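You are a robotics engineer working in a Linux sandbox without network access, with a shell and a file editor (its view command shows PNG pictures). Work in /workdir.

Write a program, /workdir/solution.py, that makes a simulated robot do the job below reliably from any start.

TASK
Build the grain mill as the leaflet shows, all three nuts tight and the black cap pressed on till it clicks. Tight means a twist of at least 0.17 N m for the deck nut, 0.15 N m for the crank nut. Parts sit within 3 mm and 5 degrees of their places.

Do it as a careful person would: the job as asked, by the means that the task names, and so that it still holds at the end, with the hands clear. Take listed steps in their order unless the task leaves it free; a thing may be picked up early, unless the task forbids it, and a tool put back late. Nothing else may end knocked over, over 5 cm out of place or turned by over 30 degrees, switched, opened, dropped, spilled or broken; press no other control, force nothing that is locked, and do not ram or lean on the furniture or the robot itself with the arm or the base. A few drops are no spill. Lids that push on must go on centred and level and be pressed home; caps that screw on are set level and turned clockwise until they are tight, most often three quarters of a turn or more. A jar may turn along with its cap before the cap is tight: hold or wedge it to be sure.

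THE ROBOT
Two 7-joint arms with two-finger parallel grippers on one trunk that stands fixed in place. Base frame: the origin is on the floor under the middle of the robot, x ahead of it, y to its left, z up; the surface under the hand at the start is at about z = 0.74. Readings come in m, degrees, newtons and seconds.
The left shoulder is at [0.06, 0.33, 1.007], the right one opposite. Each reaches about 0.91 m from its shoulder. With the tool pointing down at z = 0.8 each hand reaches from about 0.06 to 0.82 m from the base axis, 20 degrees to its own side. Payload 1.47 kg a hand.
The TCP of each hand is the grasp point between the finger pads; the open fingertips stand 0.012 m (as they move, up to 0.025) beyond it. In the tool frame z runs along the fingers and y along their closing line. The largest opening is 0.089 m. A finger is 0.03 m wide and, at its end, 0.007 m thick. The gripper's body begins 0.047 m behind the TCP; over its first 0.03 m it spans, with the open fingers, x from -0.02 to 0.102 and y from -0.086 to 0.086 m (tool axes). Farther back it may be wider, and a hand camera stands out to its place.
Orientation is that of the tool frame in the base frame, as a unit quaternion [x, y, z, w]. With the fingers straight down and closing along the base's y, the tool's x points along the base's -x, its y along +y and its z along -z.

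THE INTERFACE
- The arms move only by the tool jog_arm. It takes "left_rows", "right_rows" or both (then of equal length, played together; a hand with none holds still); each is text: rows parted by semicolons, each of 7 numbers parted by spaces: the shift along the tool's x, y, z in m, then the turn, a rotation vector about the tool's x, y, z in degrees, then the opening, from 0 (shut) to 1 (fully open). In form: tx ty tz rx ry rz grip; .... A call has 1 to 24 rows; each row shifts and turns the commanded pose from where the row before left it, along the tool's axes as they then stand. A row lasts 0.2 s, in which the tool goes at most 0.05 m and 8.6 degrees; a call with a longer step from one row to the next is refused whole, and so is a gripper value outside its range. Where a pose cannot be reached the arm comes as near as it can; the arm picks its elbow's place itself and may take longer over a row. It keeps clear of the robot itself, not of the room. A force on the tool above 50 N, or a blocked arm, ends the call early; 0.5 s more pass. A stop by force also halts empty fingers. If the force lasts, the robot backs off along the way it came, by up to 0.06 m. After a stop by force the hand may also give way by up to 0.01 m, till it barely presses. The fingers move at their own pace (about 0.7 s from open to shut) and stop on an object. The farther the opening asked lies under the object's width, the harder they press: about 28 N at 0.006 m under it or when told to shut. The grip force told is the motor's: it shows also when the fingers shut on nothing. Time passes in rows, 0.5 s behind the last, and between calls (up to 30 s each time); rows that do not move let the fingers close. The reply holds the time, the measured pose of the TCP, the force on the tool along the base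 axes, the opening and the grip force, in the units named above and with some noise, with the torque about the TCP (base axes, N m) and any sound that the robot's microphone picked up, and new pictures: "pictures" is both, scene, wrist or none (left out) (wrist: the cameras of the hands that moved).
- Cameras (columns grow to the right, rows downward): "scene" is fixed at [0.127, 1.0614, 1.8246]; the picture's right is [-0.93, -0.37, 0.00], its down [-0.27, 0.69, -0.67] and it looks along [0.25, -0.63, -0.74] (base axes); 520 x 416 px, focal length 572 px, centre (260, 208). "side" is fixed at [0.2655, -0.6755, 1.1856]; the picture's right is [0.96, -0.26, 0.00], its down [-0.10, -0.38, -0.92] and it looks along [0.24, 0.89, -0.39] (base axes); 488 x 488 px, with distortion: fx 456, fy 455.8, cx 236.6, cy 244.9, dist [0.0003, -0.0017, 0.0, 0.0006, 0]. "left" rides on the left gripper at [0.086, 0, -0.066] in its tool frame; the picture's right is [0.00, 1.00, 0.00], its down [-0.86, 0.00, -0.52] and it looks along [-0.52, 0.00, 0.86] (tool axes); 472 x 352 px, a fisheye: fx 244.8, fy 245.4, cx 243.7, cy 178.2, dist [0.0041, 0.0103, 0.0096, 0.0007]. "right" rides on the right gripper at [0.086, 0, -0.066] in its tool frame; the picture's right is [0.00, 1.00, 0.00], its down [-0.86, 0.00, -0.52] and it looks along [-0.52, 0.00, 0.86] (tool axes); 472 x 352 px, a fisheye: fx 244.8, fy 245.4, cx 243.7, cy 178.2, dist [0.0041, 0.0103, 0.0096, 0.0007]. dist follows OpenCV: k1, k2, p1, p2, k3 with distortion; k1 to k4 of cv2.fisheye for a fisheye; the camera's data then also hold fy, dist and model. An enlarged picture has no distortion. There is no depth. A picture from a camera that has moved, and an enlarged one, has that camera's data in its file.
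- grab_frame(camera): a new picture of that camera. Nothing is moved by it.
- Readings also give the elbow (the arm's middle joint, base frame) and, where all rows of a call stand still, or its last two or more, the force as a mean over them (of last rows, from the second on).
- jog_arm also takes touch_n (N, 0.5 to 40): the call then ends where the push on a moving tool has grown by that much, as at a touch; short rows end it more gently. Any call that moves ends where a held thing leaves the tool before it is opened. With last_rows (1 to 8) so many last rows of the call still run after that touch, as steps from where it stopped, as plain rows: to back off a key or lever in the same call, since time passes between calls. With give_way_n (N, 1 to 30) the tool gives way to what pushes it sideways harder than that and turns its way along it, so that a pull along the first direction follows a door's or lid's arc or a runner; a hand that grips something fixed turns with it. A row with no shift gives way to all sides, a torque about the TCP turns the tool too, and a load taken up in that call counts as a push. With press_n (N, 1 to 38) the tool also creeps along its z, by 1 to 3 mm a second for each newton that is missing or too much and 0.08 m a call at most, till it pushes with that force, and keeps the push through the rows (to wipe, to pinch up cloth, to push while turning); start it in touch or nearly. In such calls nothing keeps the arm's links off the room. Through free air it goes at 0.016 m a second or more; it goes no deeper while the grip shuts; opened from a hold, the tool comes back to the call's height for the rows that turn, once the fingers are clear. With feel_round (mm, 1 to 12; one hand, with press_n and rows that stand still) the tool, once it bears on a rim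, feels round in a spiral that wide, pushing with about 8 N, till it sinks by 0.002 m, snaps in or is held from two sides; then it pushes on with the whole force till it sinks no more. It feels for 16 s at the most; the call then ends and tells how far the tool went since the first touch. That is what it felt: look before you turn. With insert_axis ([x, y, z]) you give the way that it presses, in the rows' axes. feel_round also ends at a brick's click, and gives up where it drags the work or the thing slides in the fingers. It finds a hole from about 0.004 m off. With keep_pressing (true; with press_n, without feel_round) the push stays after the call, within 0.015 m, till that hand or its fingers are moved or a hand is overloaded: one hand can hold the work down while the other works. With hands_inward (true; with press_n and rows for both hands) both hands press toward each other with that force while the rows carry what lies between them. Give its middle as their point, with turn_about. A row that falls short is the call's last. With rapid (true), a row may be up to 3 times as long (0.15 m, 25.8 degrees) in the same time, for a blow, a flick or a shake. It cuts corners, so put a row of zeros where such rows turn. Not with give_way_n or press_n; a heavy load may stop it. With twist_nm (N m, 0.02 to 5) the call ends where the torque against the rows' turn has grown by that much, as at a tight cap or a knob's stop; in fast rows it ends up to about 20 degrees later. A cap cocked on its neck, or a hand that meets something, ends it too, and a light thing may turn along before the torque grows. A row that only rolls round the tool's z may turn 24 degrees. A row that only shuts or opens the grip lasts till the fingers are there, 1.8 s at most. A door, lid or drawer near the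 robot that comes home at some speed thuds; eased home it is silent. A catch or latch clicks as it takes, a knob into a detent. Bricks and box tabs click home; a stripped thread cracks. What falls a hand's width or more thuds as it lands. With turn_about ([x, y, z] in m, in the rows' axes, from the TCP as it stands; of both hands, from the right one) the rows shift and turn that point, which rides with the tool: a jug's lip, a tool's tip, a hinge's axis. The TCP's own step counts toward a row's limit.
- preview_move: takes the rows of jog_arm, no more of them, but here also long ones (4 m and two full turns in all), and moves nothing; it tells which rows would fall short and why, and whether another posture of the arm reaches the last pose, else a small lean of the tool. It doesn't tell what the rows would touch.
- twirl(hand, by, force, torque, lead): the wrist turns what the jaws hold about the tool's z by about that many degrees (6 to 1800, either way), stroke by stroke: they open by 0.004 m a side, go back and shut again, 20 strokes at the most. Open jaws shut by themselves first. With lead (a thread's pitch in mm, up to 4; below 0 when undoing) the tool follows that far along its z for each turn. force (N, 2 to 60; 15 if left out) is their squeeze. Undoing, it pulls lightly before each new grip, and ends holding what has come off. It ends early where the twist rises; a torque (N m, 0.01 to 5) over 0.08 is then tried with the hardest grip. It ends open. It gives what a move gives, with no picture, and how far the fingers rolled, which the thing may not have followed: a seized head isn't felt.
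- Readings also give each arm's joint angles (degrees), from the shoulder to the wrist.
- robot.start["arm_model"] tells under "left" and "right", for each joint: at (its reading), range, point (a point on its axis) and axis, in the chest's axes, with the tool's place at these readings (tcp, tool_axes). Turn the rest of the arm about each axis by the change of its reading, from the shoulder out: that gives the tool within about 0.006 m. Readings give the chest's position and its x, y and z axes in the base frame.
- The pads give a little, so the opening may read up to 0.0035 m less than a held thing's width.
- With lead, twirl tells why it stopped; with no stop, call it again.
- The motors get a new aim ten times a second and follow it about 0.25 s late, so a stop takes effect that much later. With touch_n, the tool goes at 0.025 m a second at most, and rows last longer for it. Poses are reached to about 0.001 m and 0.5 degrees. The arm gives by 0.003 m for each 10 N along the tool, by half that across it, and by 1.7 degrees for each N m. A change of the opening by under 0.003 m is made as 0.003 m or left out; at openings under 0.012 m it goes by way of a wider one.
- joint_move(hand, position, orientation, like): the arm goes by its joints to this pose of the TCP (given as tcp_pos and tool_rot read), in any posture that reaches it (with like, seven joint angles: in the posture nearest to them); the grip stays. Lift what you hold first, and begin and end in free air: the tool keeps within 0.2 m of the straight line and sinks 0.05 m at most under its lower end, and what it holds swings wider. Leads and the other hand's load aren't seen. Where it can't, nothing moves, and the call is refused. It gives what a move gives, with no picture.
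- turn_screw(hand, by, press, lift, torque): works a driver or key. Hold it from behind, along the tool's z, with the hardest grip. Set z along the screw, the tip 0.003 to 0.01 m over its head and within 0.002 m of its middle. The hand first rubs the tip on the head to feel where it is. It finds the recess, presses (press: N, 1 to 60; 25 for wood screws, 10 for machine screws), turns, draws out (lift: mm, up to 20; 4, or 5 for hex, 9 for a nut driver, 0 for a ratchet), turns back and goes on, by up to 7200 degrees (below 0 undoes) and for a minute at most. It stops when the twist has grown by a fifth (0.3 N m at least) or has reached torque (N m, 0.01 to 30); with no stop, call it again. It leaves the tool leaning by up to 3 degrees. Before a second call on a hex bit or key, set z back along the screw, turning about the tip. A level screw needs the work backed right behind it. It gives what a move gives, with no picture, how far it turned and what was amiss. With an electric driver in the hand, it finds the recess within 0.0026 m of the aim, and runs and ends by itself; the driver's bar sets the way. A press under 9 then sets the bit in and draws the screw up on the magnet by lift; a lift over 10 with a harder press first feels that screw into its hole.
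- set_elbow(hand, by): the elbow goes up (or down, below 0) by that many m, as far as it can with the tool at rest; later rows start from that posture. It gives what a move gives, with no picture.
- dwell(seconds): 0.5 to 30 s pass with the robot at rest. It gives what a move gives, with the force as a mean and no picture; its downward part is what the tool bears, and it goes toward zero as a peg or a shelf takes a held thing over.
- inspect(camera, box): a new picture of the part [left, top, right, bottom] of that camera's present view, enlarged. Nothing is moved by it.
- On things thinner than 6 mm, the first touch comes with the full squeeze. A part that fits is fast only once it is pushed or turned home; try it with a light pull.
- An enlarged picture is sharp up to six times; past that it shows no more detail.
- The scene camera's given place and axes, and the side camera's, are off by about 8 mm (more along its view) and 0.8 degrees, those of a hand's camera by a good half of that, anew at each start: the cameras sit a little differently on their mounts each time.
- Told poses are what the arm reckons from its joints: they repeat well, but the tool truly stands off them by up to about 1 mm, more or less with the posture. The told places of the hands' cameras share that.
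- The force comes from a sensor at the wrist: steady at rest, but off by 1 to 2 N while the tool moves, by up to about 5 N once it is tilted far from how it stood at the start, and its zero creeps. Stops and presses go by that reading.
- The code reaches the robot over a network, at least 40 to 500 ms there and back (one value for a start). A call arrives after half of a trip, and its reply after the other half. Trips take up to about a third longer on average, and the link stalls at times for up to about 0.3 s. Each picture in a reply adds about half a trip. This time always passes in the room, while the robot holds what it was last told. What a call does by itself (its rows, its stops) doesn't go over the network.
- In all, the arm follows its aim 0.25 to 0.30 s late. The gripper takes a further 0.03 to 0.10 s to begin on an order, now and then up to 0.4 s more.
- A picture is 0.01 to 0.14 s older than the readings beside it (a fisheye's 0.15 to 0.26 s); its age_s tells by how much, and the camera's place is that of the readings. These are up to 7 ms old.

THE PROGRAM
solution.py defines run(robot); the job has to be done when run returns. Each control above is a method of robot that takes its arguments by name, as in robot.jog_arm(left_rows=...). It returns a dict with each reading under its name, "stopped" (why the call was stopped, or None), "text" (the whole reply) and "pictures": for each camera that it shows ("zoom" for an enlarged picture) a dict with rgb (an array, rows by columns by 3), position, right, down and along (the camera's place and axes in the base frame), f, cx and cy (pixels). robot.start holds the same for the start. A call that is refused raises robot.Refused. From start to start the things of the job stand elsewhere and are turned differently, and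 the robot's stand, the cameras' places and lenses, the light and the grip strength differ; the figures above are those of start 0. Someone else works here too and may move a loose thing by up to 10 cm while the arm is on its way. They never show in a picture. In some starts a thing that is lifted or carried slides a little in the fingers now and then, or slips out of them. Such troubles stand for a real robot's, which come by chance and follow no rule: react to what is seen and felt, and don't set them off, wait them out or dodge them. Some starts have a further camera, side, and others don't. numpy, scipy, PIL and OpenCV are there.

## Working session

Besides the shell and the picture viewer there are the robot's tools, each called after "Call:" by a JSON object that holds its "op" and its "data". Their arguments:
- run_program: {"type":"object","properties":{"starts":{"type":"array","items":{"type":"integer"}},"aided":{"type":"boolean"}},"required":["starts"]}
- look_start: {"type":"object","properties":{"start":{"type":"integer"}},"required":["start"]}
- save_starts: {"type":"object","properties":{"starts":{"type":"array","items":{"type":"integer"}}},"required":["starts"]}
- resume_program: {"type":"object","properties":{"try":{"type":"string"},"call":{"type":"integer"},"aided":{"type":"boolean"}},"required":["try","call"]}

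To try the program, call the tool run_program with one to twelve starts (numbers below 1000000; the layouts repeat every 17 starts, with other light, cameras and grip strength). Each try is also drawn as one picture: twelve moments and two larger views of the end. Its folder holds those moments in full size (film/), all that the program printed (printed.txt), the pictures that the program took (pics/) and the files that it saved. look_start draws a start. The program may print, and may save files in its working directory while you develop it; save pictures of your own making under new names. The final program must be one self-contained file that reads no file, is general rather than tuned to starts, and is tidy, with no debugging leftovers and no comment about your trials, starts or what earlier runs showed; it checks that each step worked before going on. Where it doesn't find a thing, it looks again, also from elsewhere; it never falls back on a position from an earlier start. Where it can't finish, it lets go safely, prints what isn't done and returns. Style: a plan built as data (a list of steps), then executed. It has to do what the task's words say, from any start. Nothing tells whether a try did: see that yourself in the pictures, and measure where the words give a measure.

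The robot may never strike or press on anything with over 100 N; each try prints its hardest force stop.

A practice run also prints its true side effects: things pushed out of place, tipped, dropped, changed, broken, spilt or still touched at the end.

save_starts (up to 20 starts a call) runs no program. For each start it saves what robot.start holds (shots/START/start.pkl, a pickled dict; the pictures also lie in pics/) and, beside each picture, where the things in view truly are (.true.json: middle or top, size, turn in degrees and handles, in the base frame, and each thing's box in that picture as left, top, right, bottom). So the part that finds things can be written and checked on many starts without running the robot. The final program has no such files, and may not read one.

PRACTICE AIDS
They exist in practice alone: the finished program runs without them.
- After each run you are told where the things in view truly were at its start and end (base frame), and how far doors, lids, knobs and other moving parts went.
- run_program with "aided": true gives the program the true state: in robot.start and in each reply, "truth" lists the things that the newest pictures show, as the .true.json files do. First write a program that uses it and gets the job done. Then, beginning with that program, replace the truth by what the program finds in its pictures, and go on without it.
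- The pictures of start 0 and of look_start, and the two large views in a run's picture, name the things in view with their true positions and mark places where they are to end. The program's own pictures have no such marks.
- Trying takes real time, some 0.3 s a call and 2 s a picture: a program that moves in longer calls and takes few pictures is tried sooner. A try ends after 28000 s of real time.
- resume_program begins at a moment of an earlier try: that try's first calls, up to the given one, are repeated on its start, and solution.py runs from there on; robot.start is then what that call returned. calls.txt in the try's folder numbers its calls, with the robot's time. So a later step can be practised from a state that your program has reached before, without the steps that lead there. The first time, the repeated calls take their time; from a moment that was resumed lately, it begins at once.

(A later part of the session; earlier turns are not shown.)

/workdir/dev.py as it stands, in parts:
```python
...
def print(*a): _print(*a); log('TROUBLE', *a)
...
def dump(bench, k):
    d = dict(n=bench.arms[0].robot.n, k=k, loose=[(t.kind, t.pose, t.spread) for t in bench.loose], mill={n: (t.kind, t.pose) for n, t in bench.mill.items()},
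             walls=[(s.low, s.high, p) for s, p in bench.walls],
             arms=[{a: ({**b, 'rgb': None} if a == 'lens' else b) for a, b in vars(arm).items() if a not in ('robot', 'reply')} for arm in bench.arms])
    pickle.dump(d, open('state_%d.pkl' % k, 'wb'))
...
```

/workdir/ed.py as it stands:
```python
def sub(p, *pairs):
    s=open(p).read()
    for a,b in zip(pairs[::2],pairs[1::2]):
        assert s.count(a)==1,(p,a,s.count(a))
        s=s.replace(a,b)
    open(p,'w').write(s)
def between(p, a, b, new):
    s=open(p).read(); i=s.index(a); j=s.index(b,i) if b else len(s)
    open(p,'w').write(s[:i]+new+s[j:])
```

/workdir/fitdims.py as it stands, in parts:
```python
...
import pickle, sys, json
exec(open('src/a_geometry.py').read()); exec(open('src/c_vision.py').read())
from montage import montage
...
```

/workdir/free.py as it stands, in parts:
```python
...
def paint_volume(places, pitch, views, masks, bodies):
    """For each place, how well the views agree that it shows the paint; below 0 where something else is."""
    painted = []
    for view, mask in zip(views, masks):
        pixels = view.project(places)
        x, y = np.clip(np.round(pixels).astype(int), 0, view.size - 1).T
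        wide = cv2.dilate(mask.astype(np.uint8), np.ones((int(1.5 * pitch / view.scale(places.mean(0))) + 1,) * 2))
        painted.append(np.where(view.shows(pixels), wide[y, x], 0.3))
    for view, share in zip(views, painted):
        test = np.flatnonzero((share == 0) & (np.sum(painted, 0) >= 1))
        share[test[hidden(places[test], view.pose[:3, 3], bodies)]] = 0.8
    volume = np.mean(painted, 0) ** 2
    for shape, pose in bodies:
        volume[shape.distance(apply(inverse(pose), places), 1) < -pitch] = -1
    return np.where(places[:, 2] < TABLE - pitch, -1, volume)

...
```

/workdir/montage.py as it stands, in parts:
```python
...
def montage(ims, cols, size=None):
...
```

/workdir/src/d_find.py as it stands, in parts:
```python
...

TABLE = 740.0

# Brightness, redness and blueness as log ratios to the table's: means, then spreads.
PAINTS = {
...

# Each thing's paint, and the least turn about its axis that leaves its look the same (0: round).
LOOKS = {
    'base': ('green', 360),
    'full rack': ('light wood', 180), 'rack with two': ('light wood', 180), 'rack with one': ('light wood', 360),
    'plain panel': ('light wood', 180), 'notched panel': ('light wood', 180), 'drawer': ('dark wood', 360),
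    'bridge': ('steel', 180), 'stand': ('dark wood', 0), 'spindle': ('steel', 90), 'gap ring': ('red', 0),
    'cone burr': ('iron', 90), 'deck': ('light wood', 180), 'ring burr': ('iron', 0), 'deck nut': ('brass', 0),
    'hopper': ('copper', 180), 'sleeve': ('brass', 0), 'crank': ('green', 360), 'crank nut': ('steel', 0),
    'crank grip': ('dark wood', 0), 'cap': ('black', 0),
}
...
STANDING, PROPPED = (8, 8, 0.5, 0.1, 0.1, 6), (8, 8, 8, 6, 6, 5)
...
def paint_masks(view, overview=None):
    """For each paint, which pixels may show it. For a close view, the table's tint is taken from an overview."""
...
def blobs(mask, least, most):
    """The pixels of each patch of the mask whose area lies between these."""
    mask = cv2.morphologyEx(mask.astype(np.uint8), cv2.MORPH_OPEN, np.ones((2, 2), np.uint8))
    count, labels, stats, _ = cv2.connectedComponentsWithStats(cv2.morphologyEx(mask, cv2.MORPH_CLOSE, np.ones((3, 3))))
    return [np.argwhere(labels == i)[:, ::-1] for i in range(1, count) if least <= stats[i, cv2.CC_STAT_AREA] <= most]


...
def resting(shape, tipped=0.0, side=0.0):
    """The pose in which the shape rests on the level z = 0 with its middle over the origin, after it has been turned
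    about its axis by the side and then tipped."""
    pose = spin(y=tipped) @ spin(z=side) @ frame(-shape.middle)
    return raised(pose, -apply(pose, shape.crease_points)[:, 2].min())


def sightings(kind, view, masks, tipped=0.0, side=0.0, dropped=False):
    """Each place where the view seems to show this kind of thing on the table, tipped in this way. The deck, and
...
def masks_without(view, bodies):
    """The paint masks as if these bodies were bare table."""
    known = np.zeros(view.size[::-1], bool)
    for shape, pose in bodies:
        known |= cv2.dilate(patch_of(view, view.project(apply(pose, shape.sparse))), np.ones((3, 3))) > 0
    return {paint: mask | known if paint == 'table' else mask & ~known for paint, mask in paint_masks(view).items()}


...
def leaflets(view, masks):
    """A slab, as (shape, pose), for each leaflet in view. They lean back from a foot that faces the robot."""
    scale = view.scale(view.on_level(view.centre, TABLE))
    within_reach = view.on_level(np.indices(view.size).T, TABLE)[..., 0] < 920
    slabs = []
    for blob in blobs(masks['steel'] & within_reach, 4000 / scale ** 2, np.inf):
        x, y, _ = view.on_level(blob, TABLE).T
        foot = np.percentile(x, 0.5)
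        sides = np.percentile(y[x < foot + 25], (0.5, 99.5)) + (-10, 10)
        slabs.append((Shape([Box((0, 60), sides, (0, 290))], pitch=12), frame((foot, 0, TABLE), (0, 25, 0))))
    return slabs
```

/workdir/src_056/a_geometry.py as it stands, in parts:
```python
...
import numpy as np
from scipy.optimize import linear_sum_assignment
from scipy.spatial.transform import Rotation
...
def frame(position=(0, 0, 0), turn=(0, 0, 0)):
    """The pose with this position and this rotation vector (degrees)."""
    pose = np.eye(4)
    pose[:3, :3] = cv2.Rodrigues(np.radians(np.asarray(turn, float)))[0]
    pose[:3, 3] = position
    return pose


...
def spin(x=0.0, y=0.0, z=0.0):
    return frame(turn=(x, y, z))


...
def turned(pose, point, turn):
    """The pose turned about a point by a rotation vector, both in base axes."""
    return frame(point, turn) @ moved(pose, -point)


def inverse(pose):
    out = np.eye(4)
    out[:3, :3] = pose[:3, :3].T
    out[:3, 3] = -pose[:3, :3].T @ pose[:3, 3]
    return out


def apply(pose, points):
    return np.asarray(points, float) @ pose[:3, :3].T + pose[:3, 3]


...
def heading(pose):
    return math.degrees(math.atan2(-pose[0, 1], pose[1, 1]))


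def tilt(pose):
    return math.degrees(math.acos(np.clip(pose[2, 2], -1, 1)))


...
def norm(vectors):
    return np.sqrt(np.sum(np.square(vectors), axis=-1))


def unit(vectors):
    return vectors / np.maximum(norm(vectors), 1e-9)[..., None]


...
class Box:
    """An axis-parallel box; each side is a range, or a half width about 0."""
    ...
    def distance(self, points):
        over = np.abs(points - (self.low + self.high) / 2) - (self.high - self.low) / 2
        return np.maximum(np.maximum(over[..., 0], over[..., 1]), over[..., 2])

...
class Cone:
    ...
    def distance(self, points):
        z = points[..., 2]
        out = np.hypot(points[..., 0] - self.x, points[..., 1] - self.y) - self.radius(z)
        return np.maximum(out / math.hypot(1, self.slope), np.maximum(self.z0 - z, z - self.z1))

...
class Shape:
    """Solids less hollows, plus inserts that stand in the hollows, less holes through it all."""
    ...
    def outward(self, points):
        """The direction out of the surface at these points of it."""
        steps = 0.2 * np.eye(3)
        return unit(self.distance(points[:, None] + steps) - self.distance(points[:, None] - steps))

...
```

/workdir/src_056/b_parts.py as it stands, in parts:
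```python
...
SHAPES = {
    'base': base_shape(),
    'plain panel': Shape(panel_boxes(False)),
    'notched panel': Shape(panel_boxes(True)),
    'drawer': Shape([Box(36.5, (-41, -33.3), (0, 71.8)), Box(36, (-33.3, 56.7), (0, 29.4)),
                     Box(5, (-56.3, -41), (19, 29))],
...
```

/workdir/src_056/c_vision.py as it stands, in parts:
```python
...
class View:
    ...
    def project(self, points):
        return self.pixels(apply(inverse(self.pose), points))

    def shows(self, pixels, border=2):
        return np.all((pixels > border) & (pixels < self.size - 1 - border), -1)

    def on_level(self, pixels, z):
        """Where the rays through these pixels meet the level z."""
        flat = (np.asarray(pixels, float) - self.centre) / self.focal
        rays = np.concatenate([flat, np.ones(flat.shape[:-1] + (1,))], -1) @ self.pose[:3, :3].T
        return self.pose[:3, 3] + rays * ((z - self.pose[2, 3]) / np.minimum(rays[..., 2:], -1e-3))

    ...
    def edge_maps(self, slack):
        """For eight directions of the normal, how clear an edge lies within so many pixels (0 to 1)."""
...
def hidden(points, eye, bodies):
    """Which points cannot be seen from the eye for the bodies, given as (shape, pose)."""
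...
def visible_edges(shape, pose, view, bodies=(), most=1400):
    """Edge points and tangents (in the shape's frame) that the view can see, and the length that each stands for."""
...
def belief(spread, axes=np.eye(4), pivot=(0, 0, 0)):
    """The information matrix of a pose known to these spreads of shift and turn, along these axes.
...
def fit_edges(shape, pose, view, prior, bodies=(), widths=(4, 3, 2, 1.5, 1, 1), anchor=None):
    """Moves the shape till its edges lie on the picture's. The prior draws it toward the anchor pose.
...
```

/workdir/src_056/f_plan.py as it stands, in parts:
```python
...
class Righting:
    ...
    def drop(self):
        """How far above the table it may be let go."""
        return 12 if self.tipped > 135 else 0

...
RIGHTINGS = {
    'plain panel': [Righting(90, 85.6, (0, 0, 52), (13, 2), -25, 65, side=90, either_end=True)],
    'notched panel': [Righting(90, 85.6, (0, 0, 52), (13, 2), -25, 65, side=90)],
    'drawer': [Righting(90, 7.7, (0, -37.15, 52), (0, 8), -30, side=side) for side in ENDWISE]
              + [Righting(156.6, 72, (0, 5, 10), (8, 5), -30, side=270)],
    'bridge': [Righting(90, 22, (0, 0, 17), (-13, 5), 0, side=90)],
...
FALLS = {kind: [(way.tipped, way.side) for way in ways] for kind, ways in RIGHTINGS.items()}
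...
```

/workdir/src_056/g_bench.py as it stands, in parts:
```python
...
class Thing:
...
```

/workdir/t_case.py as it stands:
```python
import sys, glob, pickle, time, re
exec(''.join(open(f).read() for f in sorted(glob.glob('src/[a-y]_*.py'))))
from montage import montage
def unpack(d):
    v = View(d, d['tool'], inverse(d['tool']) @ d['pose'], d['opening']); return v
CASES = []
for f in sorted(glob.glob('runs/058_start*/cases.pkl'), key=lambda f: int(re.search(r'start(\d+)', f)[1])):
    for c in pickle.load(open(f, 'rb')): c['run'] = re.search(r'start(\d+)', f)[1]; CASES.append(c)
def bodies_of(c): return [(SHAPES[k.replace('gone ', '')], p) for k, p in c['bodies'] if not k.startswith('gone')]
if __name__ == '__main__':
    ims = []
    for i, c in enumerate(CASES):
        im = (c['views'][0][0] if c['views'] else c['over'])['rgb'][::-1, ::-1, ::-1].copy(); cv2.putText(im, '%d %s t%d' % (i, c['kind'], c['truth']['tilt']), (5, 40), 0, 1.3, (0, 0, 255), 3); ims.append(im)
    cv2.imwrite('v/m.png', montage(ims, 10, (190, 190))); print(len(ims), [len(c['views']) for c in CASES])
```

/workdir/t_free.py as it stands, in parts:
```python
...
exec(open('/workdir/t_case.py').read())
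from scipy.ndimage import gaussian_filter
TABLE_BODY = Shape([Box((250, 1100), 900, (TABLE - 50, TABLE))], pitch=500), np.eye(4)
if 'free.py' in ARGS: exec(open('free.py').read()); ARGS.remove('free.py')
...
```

```bash
cd /workdir && cp -r src src_058 && cat >> src/d_find.py <<'E'


# ----------------------------------------------------------------------------
# Finding a thing that has fallen, however it lies
# ----------------------------------------------------------------------------

MARGIN = 35.0                   # how far round a thing it is sought
ASKEW = (2, 2, 1.5, 3, 3, 3)    # the spreads of one that does not rest on the table in a known way

# The things whose two ends are alike, and the axis about which a half turn swaps them.
REVERSIBLE = {'plain panel': (1, 0, 0),
              **dict.fromkeys(('gap ring', 'deck', 'deck nut', 'sleeve', 'crank nut', 'crank grip'), (1, 1, 0))}


def leads(kind, view, things, walls):
    """A point for each patch of this kind's paint that none of the known things accounts for."""
    shape, paint = SHAPES[kind], LOOKS[kind][0]
    alike = [thing.body for thing in things if LOOKS.get(thing.kind, LOOKS['full rack'])[0] == paint]
    scale = view.scale(view.on_level(view.centre, TABLE))
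    narrow, middling, wide = np.sort(shape.high - shape.low) / scale
    points = []
    for blob in blobs(masks_without(view, alike + walls)[paint], 0.15 * narrow * middling, 2.5 * middling * wide):
        pixel = cv2.minEnclosingCircle(np.float32(blob))[0]
        ray = np.array([view.on_level(pixel, TABLE + height) for height in range(0, 250, 4)])
        bearing_level = ray[np.argmin(hidden(ray, view.pose[:3, 3], [thing.body for thing in things])), 2]
        points.append(view.on_level(pixel, bearing_level + 0.4 * shape.radius))
    return points


class PoseHunt:
    """Seeks a shape near a point, in any pose, from views of several sides and their masks of its paint."""
    CELLS = 56
    # The rounds in which a swarm of poses climbs: how many are kept, their scatter, and the blurs of paint and edges.
    COARSE = [(800, 18, 1.0, 10)] * 3 + [(400, 10, 0.8, 8)] * 4 + [(200, 6, 0.6, 5)] * 4
    FINE = [(400, 10, 0.8, 8)] * 4 + [(200, 6, 0.6, 5)] * 3 + [(100, 3, 0.6, 3)] * 5

    def __init__(self, shape, point, views, masks, bodies):
        self.shape, self.point, self.views, self.masks, self.bodies = shape, point, views, masks, bodies
        self.random = np.random.default_rng(0)
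        self.pitch = 2 * (shape.radius + MARGIN) / self.CELLS
        self.corner = point - shape.radius - MARGIN
        self.places = self.corner + self.pitch * (np.moveaxis(np.indices((self.CELLS,) * 3), 0, -1) + 0.5)
        self.paint = self.agreement(self.places.reshape(-1, 3)).reshape(self.places.shape[:3])
        some = self.random.permutation(len(shape.crease_points))[:120]
        self.points, self.tangents = shape.crease_points[some] - shape.middle, shape.crease_tangents[some]
        self.outward = shape.outward(shape.crease_points[some])

    def agreement(self, places):
        """For each place, how well the views agree that it shows the paint; below 0 where something else is."""
        shares = []
        for view, mask in zip(self.views, self.masks):
            pixels = view.project(places)
            x, y = np.clip(np.round(pixels).astype(int), 0, view.size - 1).T
            wide = cv2.dilate(np.uint8(mask), np.ones((int(1.5 * self.pitch / view.scale(self.point)) + 1,) * 2))
            shares.append(np.where(view.shows(pixels), wide[y, x], 0.3))
        for view, share in zip(self.views, shares):
            doubtful = np.flatnonzero((share == 0) & (np.sum(shares, 0) >= 1))
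            share[doubtful[hidden(places[doubtful], view.pose[:3, 3], self.bodies)]] = 0.8
        taken = places[:, 2] < TABLE - self.pitch
        for shape, pose in self.bodies:
            taken |= shape.distance(apply(inverse(pose), places), 1) < -self.pitch
        return np.where(taken, -1, np.mean(shares, 0) ** 2)

    def rate(self, turns, middles, count, blur, slack):
        """How well so many of the shape's edge points lie on the paint and on the views' edges, in each pose."""
        paint = gaussian_filter(self.paint, blur) - 0.5 * np.maximum(gaussian_filter(self.paint, 4), 0)
        axes = turns.inv().as_matrix()
        placed = self.points[:count] @ axes + middles[:, None]
        cells = np.clip((placed - self.corner) / self.pitch, 0, self.CELLS - 1).astype(int)
        scores = paint[tuple(cells.T)].mean(0) - np.maximum(norm(middles - self.point) - 30, 0) / 50
        for view in self.views:
            pixels = view.project(placed)
            along = view.project(placed + self.tangents[:count] @ axes) - pixels
            direction = np.round(np.arctan2(along[..., 0], -along[..., 1]) / np.pi * 8).astype(int) % 8
            x, y = np.moveaxis(np.clip(np.round(pixels).astype(int), 0, view.size - 1), -1, 0)
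            facing = np.sum((self.outward[:count] @ axes) * unit(view.pose[:3, 3] - middles)[:, None], -1) > -0.3
            edges = np.sum(view.edge_maps(slack)[direction, y, x] * facing, 1) / (facing.sum(1) + 1)
            scores += 2 * edges / len(self.views)
        return scores

    def climb(self, turns, middles, rounds, litter=12):
        """Replaces each of the first poses by the best of a litter round it, again and again. Returns them sorted."""
        for keep, scatter, blur, slack in rounds:
            parents = np.repeat(np.arange(min(keep, len(middles))), litter)
            steps = scatter * np.resize(np.linspace(0, 1, litter), len(parents))[:, None] \
                * self.random.normal(size=(2, len(parents), 3))
            turns = Rotation.from_rotvec(steps[0], degrees=True) * turns[parents]
            middles = middles[parents] + np.radians(steps[1]) * self.shape.radius / 2
            scores = self.rate(turns, middles, 60 if scatter > 6 else 120, blur, slack)
            best = np.arange(0, len(parents), litter) + scores.reshape(-1, litter).argmax(1)
            best = best[np.argsort(-scores[best])]
            turns, middles = turns[best], middles[best]
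        return turns, middles

    def candidates(self, count=40000):
        """Poses that differ in look, the likeliest first. The best are also tried on their other sides."""
        weights = np.maximum(self.paint, 0) ** 4 * np.exp(-(norm(self.places - self.point) / 30) ** 2) + 1e-12
        middles = self.random.choice(self.places.reshape(-1, 3), count, p=weights.ravel() / weights.sum())
        middles += self.random.normal(size=(count, 3)) * max(self.shape.distance(self.shape.middle[None], 30)[0], 0)
        turns = Rotation.random(count, self.random)
        order = np.argsort(-self.rate(turns, middles, 40, 1.2, 10))
        turns, middles = self.climb(turns[order], middles[order], self.COARSE)
        sides = Rotation.concatenate([Rotation.create_group('O')] * 2)
        turns, middles = self.climb(Rotation.concatenate([*(turns[i] * sides for i in range(4)), turns]),
                                    np.vstack([np.repeat(middles[:4], len(sides), 0), middles]), self.FINE)
        poses, points = [], self.points + self.shape.middle
        for turn, middle in zip(turns.as_rotvec(degrees=True), middles):
            pose = frame(middle, turn) @ frame(-self.shape.middle)
            if all(np.abs(self.shape.distance(apply(inverse(other) @ pose, points))).mean() > self.shape.radius / 50
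                   for other in poses):
                poses.append(pose)
        return poses

    def refined(self, pose):
        """The pose fitted to the edges of all views, and how well they bear it out (0 to 1)."""
        for widths in ((5, 4, 3), (2, 1.5, 1)):
            prior = belief((5, 5, 5, 8, 8, 8))
            for view in self.views:
                fit = fit_edges(self.shape, pose, view, prior, self.bodies, widths)
                pose, prior = fit.pose, prior + fit.information
        fits = [fit_edges(self.shape, pose, view, prior, self.bodies, (1,)) for view in self.views]
        return pose, np.average([fit.support for fit in fits], weights=[fit.length + 1 for fit in fits])

    def best(self, hints):
        return max(map(self.refined, [*hints, *self.candidates()[:16]]), key=lambda entry: entry[1])
E
python - <<'E'
from ed import sub
sub('src/a_geometry.py','from scipy.optimize','from scipy.ndimage import gaussian_filter\nfrom scipy.optimize')
E
cat > t_leads.py <<'E'
import sys; __name__='x'
exec(open('/workdir/t_case.py').read())
def things_of(c): return [Thing(k,p) for k,p in c['bodies'] if not k.startswith('gone')]
def walls_of(c): return [(Shape([Box(*zip(lo,hi))],pitch=12),p) for lo,hi,p in c['walls']]
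if len(sys.argv)>1 and sys.argv[1]=='show':
  for i,c in enumerate(CASES):
    over=unpack(c['over']); true=1000*np.array(c['truth']['centre']); drop=apply(c['drop'],SHAPES[c['kind']].middle)
    L=sorted(leads(c['kind'],over,things_of(c),walls_of(c)),key=lambda p:norm((p-drop)[:2]))
    e=[norm(p-true) for p in L]; k=int(np.argmin(e)) if L else -1
    if k!=0 or e[k]>18: print(i,c['kind'],'n',len(L),'rank',k,'err',(L[k]-true).round() if L else None,'R %.0f'%SHAPES[c['kind']].radius, 'moved %.0f'%norm((true-drop)[:2]))
E
export OMP_NUM_THREADS=1 OPENBLAS_NUM_THREADS=1; python t_leads.py show
```

```text
1 crank n 1 rank 0 err [-24.   2.   4.] R 54 moved 75
3 drawer n 3 rank 0 err [14. 29. -2.] R 76 moved 68
4 cone burr n 9 rank 0 err [95. 61. -0.] R 27 moved 8
5 spindle n 7 rank 1 err [-0.  4. 21.] R 62 moved 63
7 spindle n 5 rank 0 err [ 0. -5. 19.] R 62 moved 66
9 crank n 0 rank -1 err None R 54 moved 1
11 drawer n 2 rank 0 err [ 80. 107. -18.] R 76 moved 8
15 deck nut n 4 rank 3 err [ 200. -130.   21.] R 17 moved 384
16 crank n 2 rank 0 err [-10.  20.  12.] R 54 moved 35
17 drawer n 0 rank -1 err None R 76 moved 38
23 crank n 0 rank -1 err None R 54 moved 1
25 spindle n 5 rank 2 err [18. -1. 13.] R 62 moved 105
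29 cone burr n 4 rank 0 err [-12. 175.  -6.] R 27 moved 21
34 ring burr n 2 rank 0 err [ 33. -12.   4.] R 43 moved 25
37 drawer n 3 rank 0 err [-22.  45. -12.] R 76 moved 85
45 spindle n 6 rank 0 err [-8. -3. 18.] R 62 moved 79
47 hopper n 3 rank 0 err [ 25. -18. -49.] R 70 moved 11
48 spindle n 6 rank 0 err [ -1.  -1. -34.] R 62 moved 2
52 bridge n 5 rank 0 err [ -9. -20.   8.] R 54 moved 68
54 deck n 3 rank 0 err [  8.  41. -65.] R 85 moved 1
55 drawer n 1 rank 0 err [-10.   8. -23.] R 76 moved 74
59 plain panel n 6 rank 0 err [ 3.  2. 19.] R 57 moved 151
```

```bash
cd /workdir && cat > t_leads2.py <<'E'
import sys; ARGS=sys.argv[1:]; sys.argv=sys.argv[:1]
exec(open('t_leads.py').read())
ims=[]
for i in map(int,ARGS):
    c=CASES[i]; over=unpack(c['over']); true=1000*np.array(c['truth']['centre']); paint=LOOKS[c['kind']][0]
    alike=[t.body for t in things_of(c) if LOOKS.get(t.kind,LOOKS['full rack'])[0]==paint]
    m=masks_without(over,alike+walls_of(c))[paint]
    a=np.clip(255*(over.rgb[:,:,::-1]/255.)**.7,0,255).astype(np.uint8).copy(); b=a.copy(); b[m]=(255,0,255)
    for im in (a,b): cv2.circle(im,tuple(over.project(true).astype(int)),30,(0,255,255),1)
    a=a[::-1,::-1].copy(); cv2.putText(a,'%d %s'%(i,c['kind']),(5,30),0,1,(0,0,255),2); ims+=[a,b[::-1,::-1].copy()]
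cv2.imwrite('v/m.png',montage(ims,4,(400,400)))
E
python t_leads2.py 4 11 17 29 9 34
```

```text
(no output)
```

View /workdir/v/m.png

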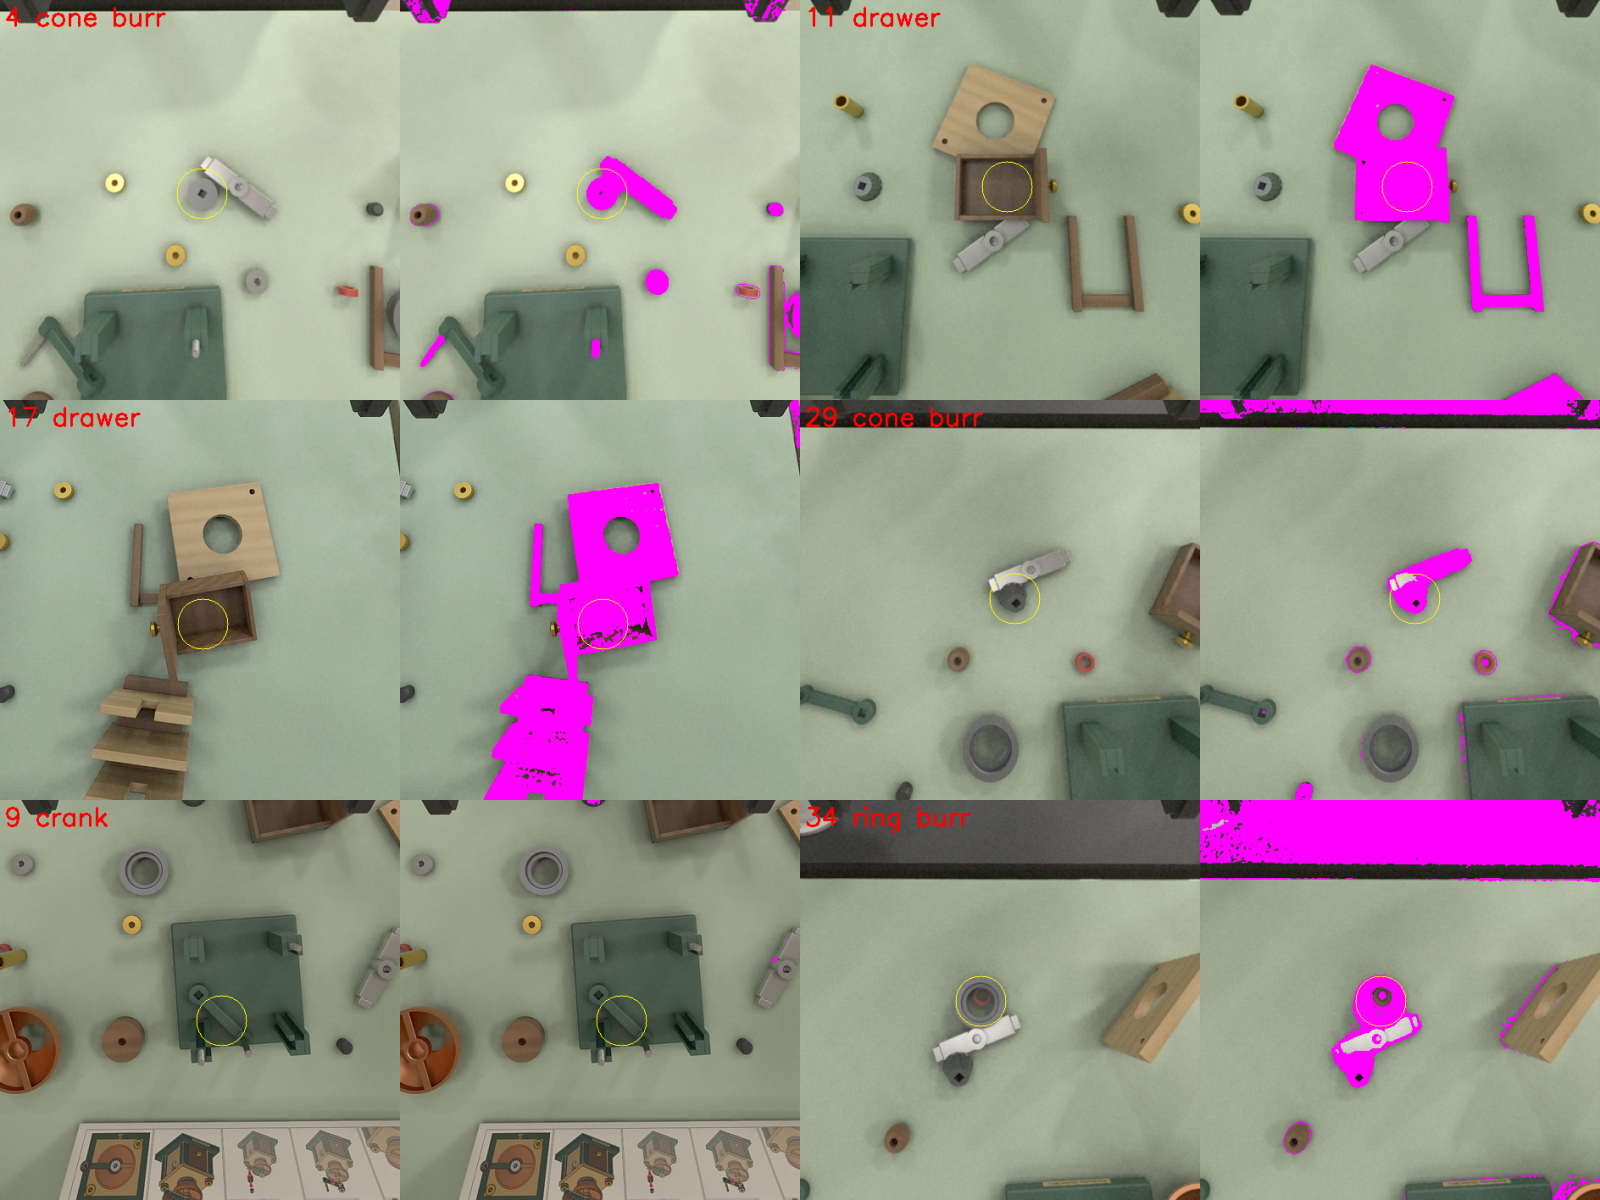

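```bash
cd /workdir && python - <<'E'
from ed import sub, between
between('src/d_find.py','def leads(kind','class PoseHunt','''def lead_at(shape, view, pixel, bodies):
    """Where the shape's middle may be if it shows at this pixel: a little over whatever is there to bear it."""
    ray = np.array([view.on_level(pixel, TABLE + height) for height in range(0, 250, 4)])
    return view.on_level(pixel, ray[np.argmin(hidden(ray, view.pose[:3, 3], bodies)), 2] + 0.4 * shape.radius)


def leads(kind, view, things, walls):
    """A point for each patch of this kind's paint that none of the known things accounts for."""
    shape, paint = SHAPES[kind], LOOKS[kind][0]
    family = next((family for family in PAINT_FAMILIES if paint in family), (paint,))
    alike = [thing.body for thing in things if LOOKS.get(thing.kind, LOOKS['full rack'])[0] in family]
    narrow, middling, wide = np.sort(shape.high - shape.low) / view.scale(view.on_level(view.centre, TABLE))
    points = [lead_at(shape, view, cv2.minEnclosingCircle(np.float32(blob))[0], [thing.body for thing in things])
              for blob in blobs(masks_without(view, alike + walls)[paint], narrow * middling / 6, 3 * middling * wide)]
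    return [point for point in points if TABLE_SPAN[0] < point[0] < TABLE_SPAN[1]]


''')
sub('src/d_find.py','''
# Each thing's paint, and''','''PAINT_FAMILIES = (('steel', 'iron', 'black'), ('light wood', 'dark wood'))     # their tints run into each other

# Each thing's paint, and''')
sub('src/d_find.py','TABLE = 740.0\n','TABLE = 740.0\nTABLE_SPAN = (290, 920)     # from its near edge to as far as a hand reaches\n')
sub('src/d_find.py','[..., 0] < 920','[..., 0] < TABLE_SPAN[1]')
E
grep -n "def leads" -B3 -A3 src/d_find.py | head -20; grep -n "^class PoseHunt" src/d_find.py; python t_leads.py show
```

```text
217-    return view.on_level(pixel, ray[np.argmin(hidden(ray, view.pose[:3, 3], bodies)), 2] + 0.4 * shape.radius)
218-
219-
220:def leads(kind, view, things, walls):
221-    """A point for each patch of this kind's paint that none of the known things accounts for."""
222-    shape, paint = SHAPES[kind], LOOKS[kind][0]
223-    family = next((family for family in PAINT_FAMILIES if paint in family), (paint,))
231:class PoseHunt:
1 crank n 1 rank 0 err [-24.   2.   4.] R 54 moved 75
3 drawer n 3 rank 0 err [-25. -12. -18.] R 76 moved 68
5 spindle n 6 rank 1 err [-0.  4. 21.] R 62 moved 63
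7 spindle n 0 rank -1 err None R 62 moved 66
9 crank n 0 rank -1 err None R 54 moved 1
11 drawer n 2 rank 0 err [ -0.  -5. -18.] R 76 moved 8
15 deck nut n 4 rank 3 err [ 200. -130.   21.] R 17 moved 384
16 crank n 1 rank 0 err [-10.  20.  12.] R 54 moved 35
17 drawer n 1 rank 0 err [-31. -21.  10.] R 76 moved 38
23 crank n 0 rank -1 err None R 54 moved 1
25 spindle n 4 rank 2 err [18. -1. 13.] R 62 moved 105
37 drawer n 1 rank 0 err [-22.  45. -12.] R 76 moved 85
42 cone burr n 7 rank 0 err [-35.  -1.  79.] R 27 moved 1
45 spindle n 6 rank 0 err [-8. -3. 18.] R 62 moved 79
47 hopper n 3 rank 0 err [ 25. -18. -49.] R 70 moved 11
48 spindle n 3 rank 0 err [ -1.  -1. -34.] R 62 moved 2
52 bridge n 3 rank 0 err [ -9. -20.   8.] R 54 moved 68
54 deck n 1 rank 0 err [  9.  -6. -45.] R 85 moved 1
55 drawer n 1 rank 0 err [-10.   8. -23.] R 76 moved 74
59 plain panel n 5 rank 0 err [ 3.  2. 19.] R 57 moved 151
```

```bash
cd /workdir && python - <<'E'
from ed import sub, between
between('src/d_find.py','def lead_at(','def leads(','''def lead_at(shape, view, patch, bodies):
    """Where the shape's middle may be if it shows at these pixels: a little over whatever is there to bear it."""
    heights = TABLE + np.arange(0, 250, 4)
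    rays = np.array([view.on_level(patch[::len(patch) // 40 + 1], z) for z in heights])
    covered = hidden(rays.reshape(-1, 3), view.pose[:3, 3], bodies).reshape(len(heights), -1)
    level = np.percentile(heights[np.argmin(covered, 0)], 85)
    return view.on_level(cv2.minEnclosingCircle(np.float32(patch))[0], level + 0.3 * shape.radius)


''')
sub('src/d_find.py','lead_at(shape, view, cv2.minEnclosingCircle(np.float32(blob))[0], [thing','lead_at(shape, view, blob, [thing')
E
cat >> t_leads.py <<'E'
  print(CASES[7]['truth']['centre'])
  for i in (29,34):
    o=unpack(CASES[i]['over']); m=paint_masks(o)['table']; r=np.flatnonzero(m[:,200:260].mean(1)>.8); print(o.on_level((230,r[r<440].max()),TABLE))
E
python t_leads.py show
```

```text
1 crank n 1 rank 0 err [-23.   1.  -2.] R 54 moved 75
3 drawer n 3 rank 0 err [-26. -11. -25.] R 76 moved 68
5 spindle n 6 rank 1 err [-1.  3. 15.] R 62 moved 63
7 spindle n 0 rank -1 err None R 62 moved 66
9 crank n 0 rank -1 err None R 54 moved 1
11 drawer n 2 rank 0 err [ -1.  -5. -25.] R 76 moved 8
14 plain panel n 4 rank 0 err [  6.  -7. -20.] R 57 moved 70
15 deck nut n 4 rank 3 err [ 199. -131.   23.] R 17 moved 384
16 crank n 1 rank 0 err [-9. 19.  6.] R 54 moved 35
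17 drawer n 1 rank 0 err [-32. -22. -25.] R 76 moved 38
23 crank n 0 rank -1 err None R 54 moved 1
25 spindle n 4 rank 2 err [16. -1.  7.] R 62 moved 105
26 drawer n 1 rank 0 err [ 13.  -3. -13.] R 76 moved 81
37 drawer n 1 rank 0 err [-22.  47. -19.] R 76 moved 85
42 cone burr n 7 rank 0 err [-21.  -2.   0.] R 27 moved 1
43 deck n 1 rank 0 err [ 2.  2. 20.] R 85 moved 21
44 plain panel n 1 rank 0 err [  7.  -4. -18.] R 57 moved 1
45 spindle n 6 rank 0 err [-15.  -7.  41.] R 62 moved 79
47 hopper n 3 rank 0 err [ 27. -18. -56.] R 70 moved 11
48 spindle n 3 rank 0 err [ -1.  -1. -40.] R 62 moved 2
49 drawer n 2 rank 0 err [ -8. -10. -13.] R 76 moved 79
52 bridge n 3 rank 0 err [-10. -19.   2.] R 54 moved 68
54 deck n 1 rank 0 err [ 11.  -7. -53.] R 85 moved 1
55 drawer n 1 rank 0 err [-10.   8. -26.] R 76 moved 74
[0.26, -0.021, 0.746]
[ 187.45381205 -107.99681623  740.        ]
[186.58126117 -45.59480449 740.        ]
```

```bash
cd /workdir && python - <<'E'
from ed import sub, between
sub('src/d_find.py','np.percentile(heights[np.argmin(covered, 0)], 85)','np.median(heights[np.argmin(covered, 0)])')
sub('src/d_find.py','level + 0.3 * shape.radius','level + 0.4 * shape.radius')
sub('src/d_find.py','TABLE_SPAN = (290, 920)','TABLE_SPAN = (200, 920)')
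sub('src/d_find.py','''

class PoseHunt:''','''

def tidied(kind, pose):
    """Of the poses that look the same, the one nearest to a known way of resting, and its spreads. One that all but
    rests on the table is laid flat on it."""
    shape, period = SHAPES[kind], LOOKS[kind][1]
    if kind in REVERSIBLE and tilt(pose) > 90:
        pose = pose @ turned(frame(), shape.middle, 180 * unit(np.array(REVERSIBLE[kind])))
    if kind == 'cone burr' and 45 < tilt(pose) < 160:       # it rolls as if it were round
        period = 0
    poses = [pose @ spin(z=turn) for turn in range(0, 360, period or 2)]
    rests = [resting(shape, *fall) for fall in [(0, 0), *FALLS.get(kind, ())]]
    pose, rest = max(itertools.product(poses, rests), key=lambda pair: pair[0][2, :3] @ pair[1][2, :3])
    flat = frame((*apply(pose, shape.middle)[:2], TABLE), (0, 0, heading(pose @ inverse(rest)))) @ rest
    if norm(apply(flat, shape.sparse) - apply(pose, shape.sparse)).max() < 2.5:
        return flat, STANDING
    return pose, ASKEW


class PoseHunt:''')
E
cat > t_hunt.py <<'E'
import sys; ARGS=sys.argv[1:]; sys.argv=sys.argv[:1]
exec(open('t_leads.py').read())
FALSE='false' in ARGS; ARGS=[a for a in ARGS if a!='false']
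def painted(shape,pose,views,masks,bodies):
    out=[]
    for v,m in zip(views,masks):
        pts=visible_edges(shape,pose,v,bodies,300)[0]
        x,y=np.round(v.project(apply(pose,pts))).astype(int).T
        out+=list(cv2.dilate(np.uint8(m),np.ones((7,7)))[y,x])
    return np.mean(out) if out else 0
def test(i):
    c=CASES[i]; views=[unpack(v[0]) for v in c['views']]; over=unpack(c['over']); t0=time.time(); kind=c['kind']
    true=1000*np.array(c['truth']['centre']); drop=apply(c['drop'],SHAPES[kind].middle); bodies=bodies_of(c)
    L=leads(kind,over,things_of(c),walls_of(c))+[lead_at(SHAPES[kind],over,over.project([(*drop[:2],TABLE+20)]),bodies)]
    point=min(L,key=lambda p:norm(p-true))
    if norm(point-true)>80: point=true
    if FALSE:
        fam=next((f for f in PAINT_FAMILIES if LOOKS[kind][0] in f),(LOOKS[kind][0],))
        ks=[k for k in RIGHTINGS if k!=kind and LOOKS[k][0] in fam and SHAPES[k].radius<SHAPES[kind].radius+15 and 'panel' not in k] if i%2 else []
        ks=ks or [k for k in RIGHTINGS if k!=kind and SHAPES[k].radius<SHAPES[kind].radius+15]
        kind=ks[i//2%len(ks)]
    shape=SHAPES[kind]; masks=[paint_masks(v,over)[LOOKS[kind][0]] for v in views]
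    seen=[s for m in (paint_masks(over),masks_without(over,bodies)) for fall in [(0,0)]+FALLS.get(kind,[]) for s in sightings(kind,over,m,*fall) if s.score>.3 and norm(apply(s.pose,shape.middle)-point)<30]
    pose,score=PoseHunt(shape,point,views,masks,bodies).best([s.pose for s in sorted(seen,key=lambda s:-s.score)[:4]])
    paint=painted(shape,pose,views,masks,bodies); raw=pose
    pose,spread=tidied(kind,pose)
    err=norm(apply(pose,shape.middle)-true); tt=c['truth']['tilt']; tt=min(tt,180-tt) if kind in REVERSIBLE else tt
    ok=err<4 and abs(tilt(pose)-tt)<5
    return i,ok,'%d %s%s lead %.0f err %.1f tilt %.0f/%d z %.0f score %.2f paint %.2f %s hints %d'%(i,kind,' on '+c['kind'] if FALSE else '',norm(point-true),err,tilt(pose),tt,true[2],score,paint,'askew' if spread is ASKEW else 'FLAT',len(seen)),pose,spread,score,paint,raw
import multiprocessing as mp
idx=[int(a) for a in ARGS] or range(len(CASES))
import __main__; __main__.test=test; test.__module__='__main__'
with mp.get_context('fork').Pool(2) as p: R=p.map(test,idx,1)
for r in R:
    if (r[5]>.38 if FALSE else not r[1] or r[5]<.52 or r[6]<.8 or (r[4]==ASKEW and abs(apply(r[3],SHAPES[CASES[r[0]]['kind']].sparse)[:,2].min()-TABLE)<4 and tilt(r[3])%90<8)) or ARGS: print(r[2])
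print(sum(r[1] for r in R),'of',len(R),'flat',sum(r[4]==STANDING for r in R))
if not FALSE and not ARGS: pickle.dump({r[0]:r[1:] for r in R},open('hunt.pkl','wb'))
E
time python t_hunt.py
```

```text
1 crank lead 24 err 0.3 tilt 97/97 z 758 score 0.56 paint 0.76 askew hints 4
5 spindle lead 21 err 0.6 tilt 93/93 z 764 score 0.54 paint 0.76 askew hints 0
7 spindle lead 19 err 1.5 tilt 94/93 z 746 score 0.47 paint 0.71 askew hints 8
16 crank lead 25 err 1.2 tilt 92/91 z 750 score 0.45 paint 0.74 askew hints 24
19 deck nut lead 4 err 4.5 tilt 89/90 z 751 score 0.40 paint 0.83 askew hints 10
24 deck nut lead 2 err 1.2 tilt 0/0 z 746 score 0.51 paint 1.00 FLAT hints 9
25 spindle lead 22 err 0.3 tilt 85/84 z 752 score 0.50 paint 0.78 askew hints 2
27 bridge lead 14 err 0.7 tilt 178/177 z 768 score 0.52 paint 0.74 askew hints 0
37 drawer lead 52 err 23.7 tilt 91/90 z 782 score 0.29 paint 0.74 askew hints 0
39 bridge lead 10 err 0.3 tilt 47/47 z 762 score 0.58 paint 0.64 askew hints 0
40 deck nut lead 3 err 1.8 tilt 0/0 z 746 score 0.41 paint 0.91 FLAT hints 10
45 spindle lead 20 err 2.9 tilt 91/92 z 747 score 0.49 paint 0.76 askew hints 2
46 bridge lead 11 err 0.9 tilt 90/90 z 751 score 0.58 paint 0.68 FLAT hints 10
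48 spindle lead 34 err 0.7 tilt 0/0 z 819 score 0.58 paint 0.51 askew hints 0
52 bridge lead 23 err 0.5 tilt 5/5 z 754 score 0.54 paint 0.85 askew hints 10
58 of 60 flat 20
real	5m42.575s
user	11m3.053s
sys	0m10.305s
```

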